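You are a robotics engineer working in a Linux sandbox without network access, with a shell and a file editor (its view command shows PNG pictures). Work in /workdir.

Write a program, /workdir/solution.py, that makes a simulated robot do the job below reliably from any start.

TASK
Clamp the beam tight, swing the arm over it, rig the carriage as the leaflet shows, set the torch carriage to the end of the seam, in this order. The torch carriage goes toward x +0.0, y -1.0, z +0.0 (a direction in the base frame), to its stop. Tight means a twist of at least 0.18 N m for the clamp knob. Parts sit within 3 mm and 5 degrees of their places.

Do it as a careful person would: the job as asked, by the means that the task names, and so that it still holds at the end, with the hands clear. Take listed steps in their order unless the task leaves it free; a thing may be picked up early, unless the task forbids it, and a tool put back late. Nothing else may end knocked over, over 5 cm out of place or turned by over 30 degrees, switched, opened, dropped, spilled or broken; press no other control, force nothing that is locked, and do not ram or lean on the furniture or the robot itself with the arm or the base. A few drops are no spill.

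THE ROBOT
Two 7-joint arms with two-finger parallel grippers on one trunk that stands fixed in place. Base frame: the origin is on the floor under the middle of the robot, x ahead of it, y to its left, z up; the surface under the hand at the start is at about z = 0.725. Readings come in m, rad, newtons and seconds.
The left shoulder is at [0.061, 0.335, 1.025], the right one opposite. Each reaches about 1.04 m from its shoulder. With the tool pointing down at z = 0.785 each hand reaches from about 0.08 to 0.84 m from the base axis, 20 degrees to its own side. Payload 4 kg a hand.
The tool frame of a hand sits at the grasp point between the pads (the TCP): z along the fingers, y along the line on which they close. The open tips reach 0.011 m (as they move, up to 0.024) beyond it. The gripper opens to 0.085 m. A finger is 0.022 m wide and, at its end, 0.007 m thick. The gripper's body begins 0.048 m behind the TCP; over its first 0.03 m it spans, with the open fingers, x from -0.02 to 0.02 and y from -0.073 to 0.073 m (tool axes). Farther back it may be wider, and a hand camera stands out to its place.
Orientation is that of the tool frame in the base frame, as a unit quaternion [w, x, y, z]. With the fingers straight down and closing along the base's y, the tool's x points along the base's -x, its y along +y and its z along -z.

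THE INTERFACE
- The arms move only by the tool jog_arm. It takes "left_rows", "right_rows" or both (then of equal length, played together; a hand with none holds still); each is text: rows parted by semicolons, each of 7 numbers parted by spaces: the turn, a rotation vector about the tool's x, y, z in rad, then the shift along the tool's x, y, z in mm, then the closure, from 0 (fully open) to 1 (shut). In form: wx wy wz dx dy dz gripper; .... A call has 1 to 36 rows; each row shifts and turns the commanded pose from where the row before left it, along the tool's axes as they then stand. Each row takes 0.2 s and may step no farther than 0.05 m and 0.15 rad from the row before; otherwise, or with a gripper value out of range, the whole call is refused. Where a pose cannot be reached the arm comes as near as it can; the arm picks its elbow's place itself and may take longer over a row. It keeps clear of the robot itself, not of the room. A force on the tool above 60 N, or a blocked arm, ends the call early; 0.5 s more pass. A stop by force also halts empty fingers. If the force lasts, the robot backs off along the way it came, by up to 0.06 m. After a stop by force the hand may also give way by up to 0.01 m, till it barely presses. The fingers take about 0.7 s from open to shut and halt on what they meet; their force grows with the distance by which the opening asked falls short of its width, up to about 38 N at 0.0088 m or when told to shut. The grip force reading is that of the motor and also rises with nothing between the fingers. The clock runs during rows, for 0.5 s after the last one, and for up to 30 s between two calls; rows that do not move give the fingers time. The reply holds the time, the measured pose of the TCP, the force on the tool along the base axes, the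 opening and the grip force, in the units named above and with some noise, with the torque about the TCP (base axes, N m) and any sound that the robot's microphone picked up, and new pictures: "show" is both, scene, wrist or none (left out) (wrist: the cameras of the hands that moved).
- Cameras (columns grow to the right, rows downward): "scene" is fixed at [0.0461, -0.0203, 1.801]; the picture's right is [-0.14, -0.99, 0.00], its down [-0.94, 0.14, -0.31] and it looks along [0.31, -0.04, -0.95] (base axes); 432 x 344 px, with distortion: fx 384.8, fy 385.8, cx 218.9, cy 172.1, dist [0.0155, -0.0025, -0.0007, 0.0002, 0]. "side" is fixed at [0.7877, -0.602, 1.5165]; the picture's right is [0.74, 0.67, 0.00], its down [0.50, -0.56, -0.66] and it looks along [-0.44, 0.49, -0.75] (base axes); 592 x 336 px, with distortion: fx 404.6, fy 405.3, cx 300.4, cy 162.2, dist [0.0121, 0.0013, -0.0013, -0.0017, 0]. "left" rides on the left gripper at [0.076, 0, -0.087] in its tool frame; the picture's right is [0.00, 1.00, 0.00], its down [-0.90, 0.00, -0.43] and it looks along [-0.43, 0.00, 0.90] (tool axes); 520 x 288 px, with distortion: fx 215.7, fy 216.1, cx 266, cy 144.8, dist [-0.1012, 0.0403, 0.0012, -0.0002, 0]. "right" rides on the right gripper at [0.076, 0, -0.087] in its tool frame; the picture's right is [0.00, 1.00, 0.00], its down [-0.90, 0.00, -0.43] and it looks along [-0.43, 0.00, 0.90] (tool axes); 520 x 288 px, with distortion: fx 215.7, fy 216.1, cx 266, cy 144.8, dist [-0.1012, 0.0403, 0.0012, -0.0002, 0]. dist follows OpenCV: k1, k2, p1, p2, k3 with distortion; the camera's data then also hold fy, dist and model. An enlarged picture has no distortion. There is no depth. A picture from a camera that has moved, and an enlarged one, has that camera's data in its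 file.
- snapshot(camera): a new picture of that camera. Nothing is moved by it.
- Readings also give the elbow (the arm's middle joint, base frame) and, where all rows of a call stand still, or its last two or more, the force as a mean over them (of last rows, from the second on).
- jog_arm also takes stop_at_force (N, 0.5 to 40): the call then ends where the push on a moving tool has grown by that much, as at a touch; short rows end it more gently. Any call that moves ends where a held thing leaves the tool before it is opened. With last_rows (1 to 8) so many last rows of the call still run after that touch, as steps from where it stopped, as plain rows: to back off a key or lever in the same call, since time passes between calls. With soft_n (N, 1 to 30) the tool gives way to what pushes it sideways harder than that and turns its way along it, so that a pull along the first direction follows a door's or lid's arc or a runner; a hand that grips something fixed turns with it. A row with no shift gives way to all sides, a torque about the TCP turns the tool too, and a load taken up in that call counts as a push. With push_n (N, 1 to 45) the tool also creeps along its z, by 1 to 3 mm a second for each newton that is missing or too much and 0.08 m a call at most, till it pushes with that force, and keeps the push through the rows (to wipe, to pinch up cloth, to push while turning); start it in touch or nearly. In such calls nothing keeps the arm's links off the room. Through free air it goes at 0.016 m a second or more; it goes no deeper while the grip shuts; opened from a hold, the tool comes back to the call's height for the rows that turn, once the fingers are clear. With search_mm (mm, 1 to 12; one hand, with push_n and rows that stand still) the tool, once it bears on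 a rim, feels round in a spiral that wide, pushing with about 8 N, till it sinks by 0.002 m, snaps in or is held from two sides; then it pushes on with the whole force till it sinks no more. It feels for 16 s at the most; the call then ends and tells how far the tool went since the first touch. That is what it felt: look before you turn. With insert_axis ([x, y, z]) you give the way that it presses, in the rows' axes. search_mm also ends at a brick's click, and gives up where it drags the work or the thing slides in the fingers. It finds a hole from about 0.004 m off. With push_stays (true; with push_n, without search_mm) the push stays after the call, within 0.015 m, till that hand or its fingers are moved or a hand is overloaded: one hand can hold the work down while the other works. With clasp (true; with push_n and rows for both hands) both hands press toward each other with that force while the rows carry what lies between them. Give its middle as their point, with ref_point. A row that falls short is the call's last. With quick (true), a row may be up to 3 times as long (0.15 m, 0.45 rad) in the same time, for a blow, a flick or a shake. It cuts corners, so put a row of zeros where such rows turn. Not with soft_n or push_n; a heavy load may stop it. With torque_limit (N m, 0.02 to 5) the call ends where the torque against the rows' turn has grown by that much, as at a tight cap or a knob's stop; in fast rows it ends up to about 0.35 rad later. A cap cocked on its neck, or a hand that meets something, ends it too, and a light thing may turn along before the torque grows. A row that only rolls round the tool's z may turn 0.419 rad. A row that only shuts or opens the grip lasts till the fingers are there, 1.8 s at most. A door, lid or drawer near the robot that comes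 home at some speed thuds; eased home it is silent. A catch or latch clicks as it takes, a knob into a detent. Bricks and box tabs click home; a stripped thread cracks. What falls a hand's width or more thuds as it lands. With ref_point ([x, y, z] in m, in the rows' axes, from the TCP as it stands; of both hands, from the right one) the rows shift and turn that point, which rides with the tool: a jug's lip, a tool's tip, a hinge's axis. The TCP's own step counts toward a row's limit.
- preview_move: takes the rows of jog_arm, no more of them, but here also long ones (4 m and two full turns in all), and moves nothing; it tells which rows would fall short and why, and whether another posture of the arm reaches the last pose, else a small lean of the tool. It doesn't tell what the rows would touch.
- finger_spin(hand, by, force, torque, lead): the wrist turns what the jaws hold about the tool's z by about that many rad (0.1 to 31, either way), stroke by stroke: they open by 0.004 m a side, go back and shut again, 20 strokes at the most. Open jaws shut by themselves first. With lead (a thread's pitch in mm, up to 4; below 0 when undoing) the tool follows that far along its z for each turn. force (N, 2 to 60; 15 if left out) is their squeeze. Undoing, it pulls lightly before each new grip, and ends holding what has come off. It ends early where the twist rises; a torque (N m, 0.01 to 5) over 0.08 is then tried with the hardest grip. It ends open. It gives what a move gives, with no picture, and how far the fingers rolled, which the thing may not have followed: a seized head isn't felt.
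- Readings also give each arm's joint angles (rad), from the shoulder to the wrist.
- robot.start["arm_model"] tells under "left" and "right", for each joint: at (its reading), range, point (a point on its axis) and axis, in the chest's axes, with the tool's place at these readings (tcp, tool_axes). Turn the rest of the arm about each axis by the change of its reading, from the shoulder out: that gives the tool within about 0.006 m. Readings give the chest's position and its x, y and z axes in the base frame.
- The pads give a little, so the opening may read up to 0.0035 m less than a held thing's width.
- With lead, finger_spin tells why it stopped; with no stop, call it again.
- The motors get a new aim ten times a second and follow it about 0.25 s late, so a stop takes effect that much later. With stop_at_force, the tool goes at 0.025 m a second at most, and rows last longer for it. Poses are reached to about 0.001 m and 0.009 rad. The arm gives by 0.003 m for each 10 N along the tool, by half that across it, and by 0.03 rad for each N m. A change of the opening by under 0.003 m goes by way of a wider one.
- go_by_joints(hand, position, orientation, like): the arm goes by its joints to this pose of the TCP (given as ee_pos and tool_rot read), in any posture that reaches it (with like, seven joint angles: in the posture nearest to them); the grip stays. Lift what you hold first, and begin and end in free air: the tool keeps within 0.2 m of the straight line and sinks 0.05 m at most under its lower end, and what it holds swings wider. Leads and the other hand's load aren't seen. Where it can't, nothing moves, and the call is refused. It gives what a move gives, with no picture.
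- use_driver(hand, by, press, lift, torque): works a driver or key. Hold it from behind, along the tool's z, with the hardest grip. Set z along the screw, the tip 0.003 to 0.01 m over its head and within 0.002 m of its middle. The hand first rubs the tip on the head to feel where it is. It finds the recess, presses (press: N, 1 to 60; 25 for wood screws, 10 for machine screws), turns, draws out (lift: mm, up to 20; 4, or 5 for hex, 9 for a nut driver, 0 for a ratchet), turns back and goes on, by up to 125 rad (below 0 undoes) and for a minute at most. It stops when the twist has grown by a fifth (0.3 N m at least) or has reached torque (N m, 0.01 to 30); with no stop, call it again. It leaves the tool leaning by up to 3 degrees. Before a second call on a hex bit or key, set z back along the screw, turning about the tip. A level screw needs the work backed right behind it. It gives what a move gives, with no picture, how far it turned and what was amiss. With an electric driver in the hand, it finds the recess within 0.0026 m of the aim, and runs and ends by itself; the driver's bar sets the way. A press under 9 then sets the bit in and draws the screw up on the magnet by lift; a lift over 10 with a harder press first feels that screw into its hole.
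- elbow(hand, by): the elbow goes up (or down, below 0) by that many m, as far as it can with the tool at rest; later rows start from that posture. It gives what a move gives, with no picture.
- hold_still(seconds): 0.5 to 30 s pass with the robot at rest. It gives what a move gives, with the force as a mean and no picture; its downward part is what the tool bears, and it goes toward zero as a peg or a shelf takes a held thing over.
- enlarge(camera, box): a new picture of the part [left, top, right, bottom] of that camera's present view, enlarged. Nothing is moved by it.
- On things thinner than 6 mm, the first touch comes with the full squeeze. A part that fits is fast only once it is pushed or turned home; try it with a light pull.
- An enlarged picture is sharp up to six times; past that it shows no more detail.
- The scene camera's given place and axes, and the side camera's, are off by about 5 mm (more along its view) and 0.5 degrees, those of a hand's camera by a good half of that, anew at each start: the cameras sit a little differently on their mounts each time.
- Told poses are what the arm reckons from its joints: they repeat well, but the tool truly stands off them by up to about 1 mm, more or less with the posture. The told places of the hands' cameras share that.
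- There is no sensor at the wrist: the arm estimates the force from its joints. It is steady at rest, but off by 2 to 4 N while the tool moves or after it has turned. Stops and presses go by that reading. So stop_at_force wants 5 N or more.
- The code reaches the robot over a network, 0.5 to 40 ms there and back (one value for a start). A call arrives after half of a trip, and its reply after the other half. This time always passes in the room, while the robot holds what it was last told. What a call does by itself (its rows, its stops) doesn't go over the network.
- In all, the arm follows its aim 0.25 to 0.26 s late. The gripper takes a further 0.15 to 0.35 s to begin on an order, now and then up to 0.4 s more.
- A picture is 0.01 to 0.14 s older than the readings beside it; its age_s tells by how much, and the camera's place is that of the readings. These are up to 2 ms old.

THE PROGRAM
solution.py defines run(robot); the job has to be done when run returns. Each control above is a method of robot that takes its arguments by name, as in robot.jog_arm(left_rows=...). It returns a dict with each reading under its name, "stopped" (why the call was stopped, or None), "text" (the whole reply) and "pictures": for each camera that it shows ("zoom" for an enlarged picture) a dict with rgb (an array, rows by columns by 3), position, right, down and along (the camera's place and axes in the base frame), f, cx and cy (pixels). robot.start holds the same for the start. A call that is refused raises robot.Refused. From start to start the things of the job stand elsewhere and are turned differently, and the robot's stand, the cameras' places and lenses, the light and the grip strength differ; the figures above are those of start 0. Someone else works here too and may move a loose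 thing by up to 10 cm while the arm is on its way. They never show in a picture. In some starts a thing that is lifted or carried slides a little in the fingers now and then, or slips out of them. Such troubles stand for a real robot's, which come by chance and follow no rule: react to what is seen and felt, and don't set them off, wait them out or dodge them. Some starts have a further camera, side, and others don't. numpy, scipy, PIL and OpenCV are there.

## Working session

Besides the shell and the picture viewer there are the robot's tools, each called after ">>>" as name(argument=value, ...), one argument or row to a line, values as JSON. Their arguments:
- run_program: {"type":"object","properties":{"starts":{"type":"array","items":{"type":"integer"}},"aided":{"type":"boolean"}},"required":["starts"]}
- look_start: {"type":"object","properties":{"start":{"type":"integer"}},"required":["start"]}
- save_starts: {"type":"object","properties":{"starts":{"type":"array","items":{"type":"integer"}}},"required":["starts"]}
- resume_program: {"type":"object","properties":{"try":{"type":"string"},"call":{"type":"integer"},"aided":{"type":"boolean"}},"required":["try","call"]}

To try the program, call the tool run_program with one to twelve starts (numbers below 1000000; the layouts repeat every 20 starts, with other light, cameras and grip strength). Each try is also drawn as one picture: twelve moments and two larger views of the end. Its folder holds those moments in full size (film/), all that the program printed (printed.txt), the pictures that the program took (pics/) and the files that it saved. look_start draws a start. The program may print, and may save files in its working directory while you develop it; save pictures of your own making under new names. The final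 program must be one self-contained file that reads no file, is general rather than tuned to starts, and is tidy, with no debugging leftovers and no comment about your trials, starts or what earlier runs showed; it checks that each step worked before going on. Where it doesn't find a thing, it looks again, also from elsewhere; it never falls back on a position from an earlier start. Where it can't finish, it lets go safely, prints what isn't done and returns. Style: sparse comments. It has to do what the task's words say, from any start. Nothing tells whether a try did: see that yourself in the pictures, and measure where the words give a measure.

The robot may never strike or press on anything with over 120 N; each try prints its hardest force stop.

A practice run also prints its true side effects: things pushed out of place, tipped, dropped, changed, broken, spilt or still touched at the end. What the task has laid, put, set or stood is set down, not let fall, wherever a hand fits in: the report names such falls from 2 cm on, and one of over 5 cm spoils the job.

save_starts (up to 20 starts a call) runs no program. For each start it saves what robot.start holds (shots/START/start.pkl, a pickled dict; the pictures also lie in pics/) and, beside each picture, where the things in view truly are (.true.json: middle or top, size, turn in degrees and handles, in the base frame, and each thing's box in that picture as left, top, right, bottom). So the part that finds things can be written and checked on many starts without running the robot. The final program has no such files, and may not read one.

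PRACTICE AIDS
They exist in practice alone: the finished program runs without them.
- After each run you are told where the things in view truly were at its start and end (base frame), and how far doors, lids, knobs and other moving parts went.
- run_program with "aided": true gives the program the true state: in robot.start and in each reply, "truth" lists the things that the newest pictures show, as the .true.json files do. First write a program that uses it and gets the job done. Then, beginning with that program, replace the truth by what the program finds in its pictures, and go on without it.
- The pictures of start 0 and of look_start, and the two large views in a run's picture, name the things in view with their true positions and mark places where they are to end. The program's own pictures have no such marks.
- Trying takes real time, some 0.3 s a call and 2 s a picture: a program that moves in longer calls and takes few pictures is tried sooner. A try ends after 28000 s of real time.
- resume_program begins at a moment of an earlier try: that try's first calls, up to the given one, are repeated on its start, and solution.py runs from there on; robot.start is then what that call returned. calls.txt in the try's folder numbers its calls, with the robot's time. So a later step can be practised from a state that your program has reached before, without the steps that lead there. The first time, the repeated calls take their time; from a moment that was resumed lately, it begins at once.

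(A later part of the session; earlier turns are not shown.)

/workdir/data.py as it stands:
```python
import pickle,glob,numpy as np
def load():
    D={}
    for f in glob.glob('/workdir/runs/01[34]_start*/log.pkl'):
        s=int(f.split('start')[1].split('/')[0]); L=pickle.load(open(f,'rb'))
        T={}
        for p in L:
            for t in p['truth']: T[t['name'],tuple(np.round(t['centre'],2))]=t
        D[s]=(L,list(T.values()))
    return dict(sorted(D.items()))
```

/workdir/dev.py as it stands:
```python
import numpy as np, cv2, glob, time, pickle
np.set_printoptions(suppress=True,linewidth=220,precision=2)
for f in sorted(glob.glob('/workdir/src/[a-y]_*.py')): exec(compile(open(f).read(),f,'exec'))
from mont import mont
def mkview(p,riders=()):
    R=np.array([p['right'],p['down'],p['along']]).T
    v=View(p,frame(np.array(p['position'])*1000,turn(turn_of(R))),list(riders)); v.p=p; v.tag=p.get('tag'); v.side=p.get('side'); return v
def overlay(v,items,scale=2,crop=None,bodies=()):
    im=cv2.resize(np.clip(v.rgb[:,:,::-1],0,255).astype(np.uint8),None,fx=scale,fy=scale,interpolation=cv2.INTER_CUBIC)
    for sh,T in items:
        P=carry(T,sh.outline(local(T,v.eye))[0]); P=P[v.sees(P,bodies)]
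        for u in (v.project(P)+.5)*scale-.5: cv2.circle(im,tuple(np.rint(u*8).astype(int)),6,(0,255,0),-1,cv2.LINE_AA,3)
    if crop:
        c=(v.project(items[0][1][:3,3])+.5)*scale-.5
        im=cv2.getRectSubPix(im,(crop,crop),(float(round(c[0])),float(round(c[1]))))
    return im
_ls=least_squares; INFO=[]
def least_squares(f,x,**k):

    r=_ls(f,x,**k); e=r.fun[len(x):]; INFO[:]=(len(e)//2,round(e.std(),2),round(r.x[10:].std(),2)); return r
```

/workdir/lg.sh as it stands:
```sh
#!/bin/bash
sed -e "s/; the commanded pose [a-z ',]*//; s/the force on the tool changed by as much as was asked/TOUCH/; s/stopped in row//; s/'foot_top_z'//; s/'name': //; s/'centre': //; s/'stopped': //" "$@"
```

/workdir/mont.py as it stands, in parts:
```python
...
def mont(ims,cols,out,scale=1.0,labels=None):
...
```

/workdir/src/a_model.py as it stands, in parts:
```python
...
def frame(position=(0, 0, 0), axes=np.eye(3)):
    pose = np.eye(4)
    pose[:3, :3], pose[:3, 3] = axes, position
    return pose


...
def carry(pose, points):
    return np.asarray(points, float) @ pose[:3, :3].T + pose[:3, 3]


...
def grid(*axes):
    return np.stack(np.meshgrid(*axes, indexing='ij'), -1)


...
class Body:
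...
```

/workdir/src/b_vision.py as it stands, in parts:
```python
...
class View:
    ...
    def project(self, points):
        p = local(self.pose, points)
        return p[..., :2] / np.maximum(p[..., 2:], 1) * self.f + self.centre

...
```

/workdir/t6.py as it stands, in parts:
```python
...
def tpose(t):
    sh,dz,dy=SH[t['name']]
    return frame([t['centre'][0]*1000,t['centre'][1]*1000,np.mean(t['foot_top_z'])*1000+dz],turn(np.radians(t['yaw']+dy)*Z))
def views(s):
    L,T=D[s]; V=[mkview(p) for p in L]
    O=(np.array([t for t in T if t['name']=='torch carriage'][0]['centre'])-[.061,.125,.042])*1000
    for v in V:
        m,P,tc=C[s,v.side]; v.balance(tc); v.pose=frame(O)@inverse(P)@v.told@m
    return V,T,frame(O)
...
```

```bash
cd /workdir && cat > t7.py <<'E'
from t6 import *
import sys
s=int(sys.argv[1])
V,T,rig=views(s)
print([(v.tag,v.side) for v in V])
for t in T: print({k:v for k,v in t.items() if k!='box'})
mont([overlay(v,[(RIG,rig)],1)  for v in V if v.tag=='survey'],3,'pics/m.png')
v=[v for v in V if v.tag=='torch carriage'][0]
c=[v for v in V if v.tag=='calib']
it=[(RIG,rig),(CARRIAGE,rig),(SWING_ARM,rig@frame((61,110,0)))]
B=[Body(*i) for i in it]
mont([overlay(u,it,2,bodies=B)  for u in (v,c[1],c[3],c[7])],2,'pics/m2.png')
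E
python3 t7.py 14 | cut -c1-400
```

```text
[('survey', 'left'), ('survey', 'left'), ('survey', 'left'), ('calib', 'left'), ('calib', 'left'), ('calib', 'left'), ('calib', 'left'), ('calib', 'left'), ('survey', 'right'), ('survey', 'right'), ('survey', 'right'), ('calib', 'right'), ('calib', 'right'), ('calib', 'right'), ('calib', 'right'), ('calib', 'right'), ('clamp knob', 'left'), ('spool cap', 'left'), ('clamp strap', 'left'), ('torch c
{'name': 'short tacked beam', 'centre': [0.344, -0.005, 0.737], 'size': [0.36, 0.025, 0.025], 'yaw': -84.0, 'tilt': 0, 'foot_top_z': [0.725, 0.75]}
{'name': 'clamp strap', 'centre': [0.531, 0.439, 0.731], 'size': [0.022, 0.072, 0.012], 'yaw': -105.0, 'tilt': 0, 'foot_top_z': [0.725, 0.737]}
{'name': 'clamp strap', 'centre': [0.654, -0.181, 0.731], 'size': [0.022, 0.072, 0.012], 'yaw': 43.0, 'tilt': 0, 'foot_top_z': [0.725, 0.737]}
{'name': 'brake disc', 'centre': [0.695, 0.267, 0.73], 'size': [0.04, 0.04, 0.01], 'yaw': 168.0, 'tilt': 0, 'foot_top_z': [0.725, 0.735]}
{'name': 'mini wire spool', 'centre': [0.668, 0.099, 0.738], 'size': [0.058, 0.058, 0.026], 'yaw': 93.0, 'tilt': 0, 'foot_top_z': [0.725, 0.751]}
{'name': 'clamp knob', 'centre': [0.374, 0.452, 0.733], 'size': [0.028, 0.028, 0.017], 'yaw': 10.0, 'tilt': 0, 'foot_top_z': [0.725, 0.742]}
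{'name': 'clamp knob', 'centre': [0.439, -0.272, 0.733], 'size': [0.028, 0.028, 0.017], 'yaw': -119.0, 'tilt': 0, 'foot_top_z': [0.725, 0.742]}
{'name': 'machine torch', 'centre': [0.532, -0.323, 0.798], 'size': [0.027, 0.027, 0.136], 'yaw': -95.0, 'tilt': 0, 'foot_top_z': [0.73, 0.866]}
{'name': 'push handle', 'centre': [0.526, -0.388, 0.835], 'size': [0.024, 0.024, 0.065], 'yaw': -95.0, 'tilt': 0, 'foot_top_z': [0.803, 0.868]}
{'name': 'spool cap', 'centre': [0.437, 0.29, 0.733], 'size': [0.024, 0.024, 0.016], 'yaw': 133.0, 'tilt': 0, 'foot_top_z': [0.725, 0.741]}
{'name': 'torch carriage', 'centre': [0.561, 0.125, 0.767], 'moves': 'slides', 'axis': [0.0, -1.0, 0.0], 'now': 0.0, 'shut_open': [0.0, 0.22]}
{'name': 'torch block', 'centre': [0.529, -0.353, 0.771], 'size': [0.12, 0.07, 0.093], 'yaw': -95.0, 'tilt': 0, 'foot_top_z': [0.725, 0.818]}
{'name': 'swing arm', 'centre': [0.561, 0.065, 0.861], 'handles': [[0.561, 0.05, 0.861]], 'moves': 'turns', 'axis': [0.0, 0.0, -1.0], 'pivot': [0.561, 0.11, 0.85], 'now': 0.0, 'shut_open': [0.0, 90.0]}
{'name': 'seam rig leaflet', 'centre': [0.817, -0.088, 0.858], 'size': [0.42, 0.193, 0.265], 'yaw': -92.0, 'tilt': 0, 'foot_top_z': [0.725, 0.99]}
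```

View /workdir/pics/m.png

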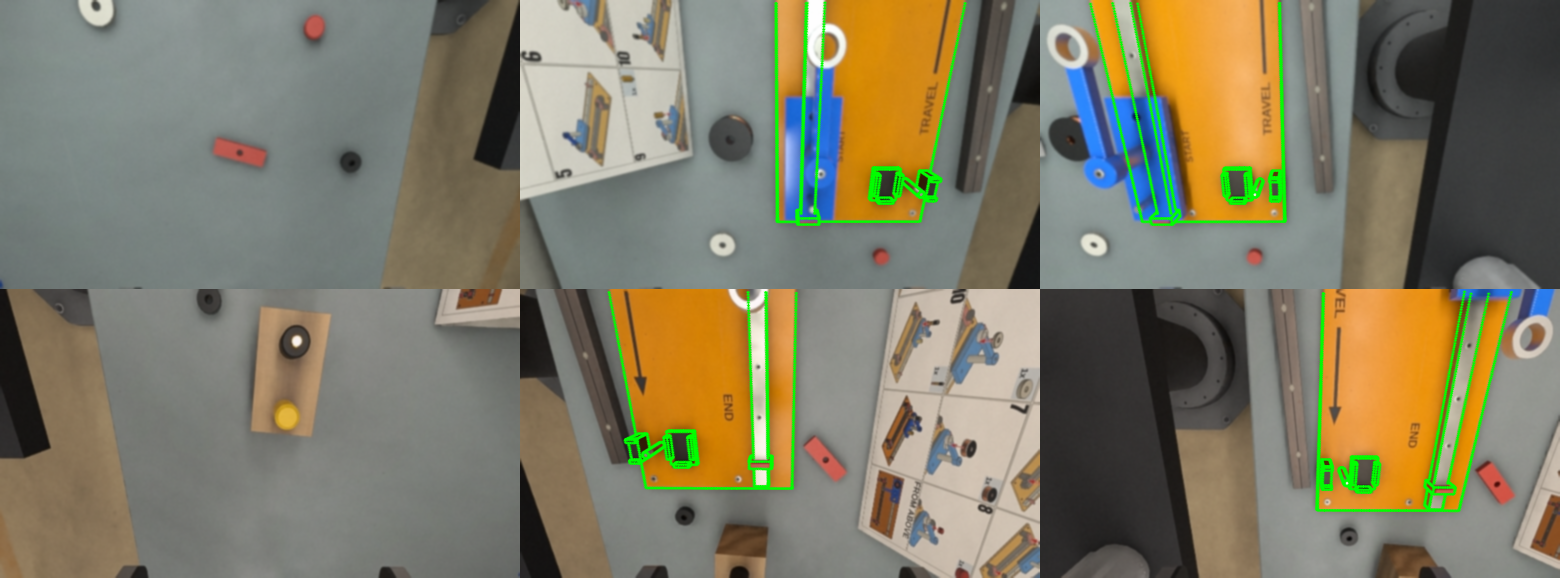

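View /workdir/pics/m2.png

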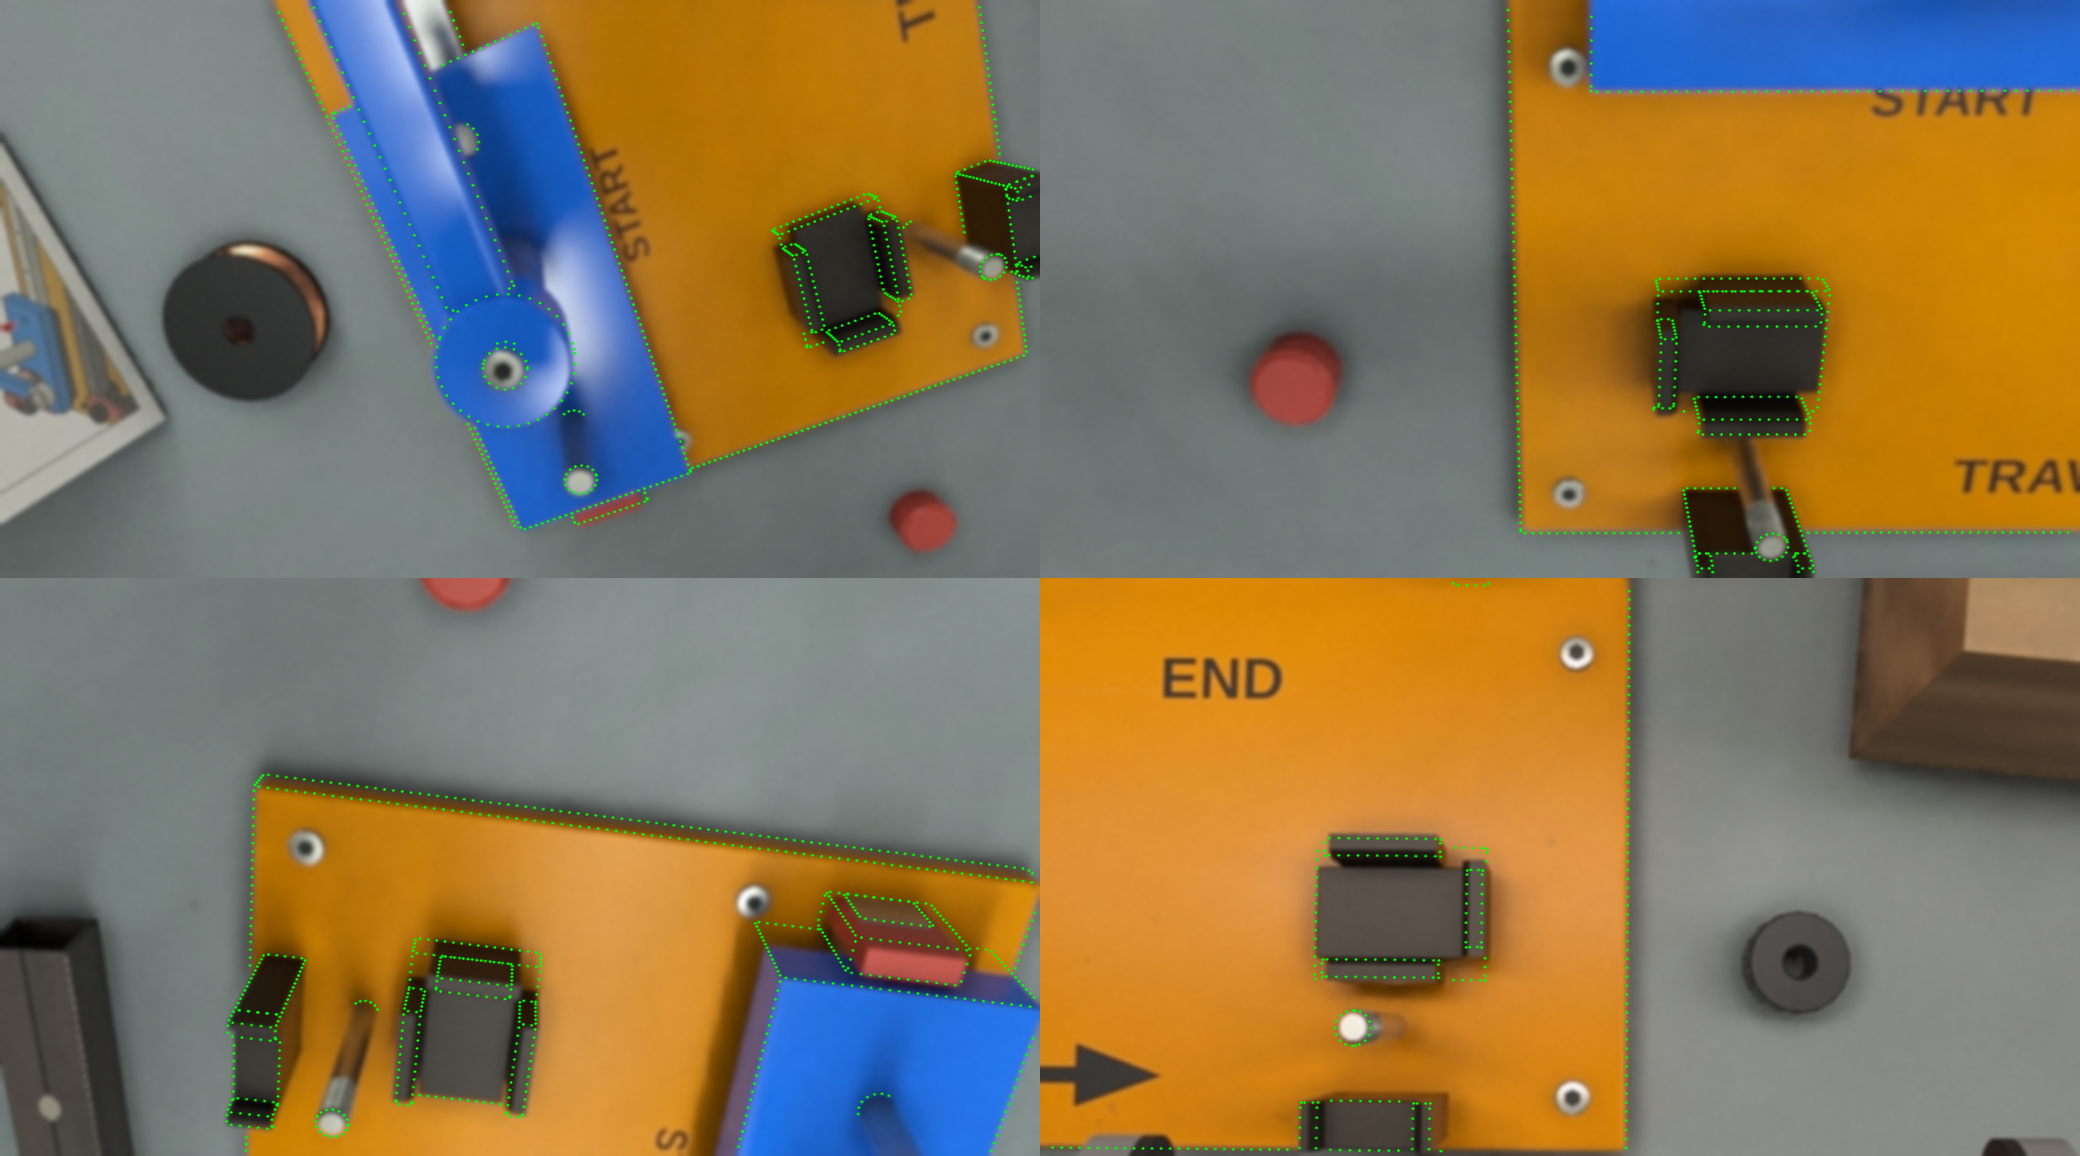

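```bash
cd /workdir && cat > t8.py <<'E'
from t6 import *
ims=[]
for s in (0,2,4,8,12,14,17):
    V,T,rig=views(s)
    t=[t for t in T if 'beam' in t['name']][0]; P=tpose(t)
    for v in [v for v in V if v.tag=='survey'][2::3]:
        G=grid(np.arange(-20,20,.25),np.arange(-200,200,.25),[12.5])[:,:,0][...,[1,0,2]]
        u=v.project(carry(P,G)).astype(np.float32)
        im=cv2.remap(np.clip(v.rgb[:,:,::-1]*1.3,0,255).astype(np.uint8),u,None,cv2.INTER_CUBIC)
        if v.side=='left': a=im
        else:
            im=np.where(a.sum(2,keepdims=True)>0,a,im).copy()
            for x in range(-180,181,30): cv2.line(im,(800+4*x,0),(800+4*x,14),(0,255,0),1)
            ims.append(im[:130])
mont(ims,1,'pics/m.png')
L=pickle.load(open('runs/010_start26/log.pkl','rb'))+pickle.load(open('runs/009_start26/log.pkl','rb'))
for f in ('011','012'):
    try: L+=pickle.load(open(f'runs/{f}_start26/log.pkl','rb'))
    except Exception as e: print(e)
seen={}
for p in L:
    if p['tag'].startswith(('held','side')): seen[p['tag']]=p['rgb'][:,:,::-1]
mont(list(seen.values()),4,'pics/m2.png',0.8,list(seen))
E
python3 t8.py; ./lg.sh runs/009_start26/printed.txt | tail -5 | cut -c1-300;  ./lg.sh runs/007_start26/printed.txt | tail -22 | cut -c1-260
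```

```text
           ~~~~~~^^^^^^^^^^^^^^^^^^^^^^^^^^^^^^^^^^^^^^
  File "solution.py", line 53, in play
    if r['stopped'] and ('left the tool' in r['stopped'] or 'limit' in r['stopped']): raise RuntimeError(r['stopped'])
                                                                                      ^^^^^^^^^^^^^^^^^^^^^^^^^^^^^^^^
RuntimeError:  3 (left hand): the held thing left the tool
 176.8 l grip      [419.5 160.3  73.3] e [0. 0. 0.] [0. 0. 0.] F [1.8 0.8 2. ] w 0.0384 0.1 j7 -0.098 
 178.7 l go        [419.1 160.2 133.5] e [-0.4 -0.1  0.2] [-2. -6.  0.] F [0.4 0.  0.7] w 0.0384 0.2 j7 -0.166 
   truth {'clamp strap', [0.419, 0.16, 0.778], 'yaw': 90.0, 'tilt': 0, : [0.772, 0.784]} [-0.6  0.1 80.5]
 180.0 l go        [419.5 160.4 155.1] e [0.  0.1 0.1] [-2. -6.  0.] F [1.3 0.  1.5] w 0.0524 0.0 j7 -0.192 
 183.1 l go        [403.9 355.1 155.6] e [-1.1  0.1  0.6] [ 1. -7.  7.] F [ 0.8 -1.2  1. ] w 0.0524 0.1 j7 -1.005 
 184.8 l go        [403.7 355.2  86.9] e [-1.3  0.2 -0. ] [ 4. -7.  3.] F [ 0.7 -2.   1. ] w 0.0524 0.0 j7 -0.827 
   truth None None
Traceback (most recent call last):
  File "solution.py", line 97, in run
    try: job(robot)
         ~~~^^^^^^^
  File "solution.py", line 157, in job
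    pick(h, 'clamp knob', kn, -np.pi / 2 if h is L else -0.7, 0.028, 0.003, H=0.88)
    ~~~~^^^^^^^^^^^^^^^^^^^^^^^^^^^^^^^^^^^^^^^^^^^^^^^^^^^^^^^^^^^^^^^^^^^^^^^^^^^
  File "solution.py", line 114, in pick
    p[:2] = t['centre'][:2]
            ~^^^^^^^^^^
TypeError: 'NoneType' object is not subscriptable
```

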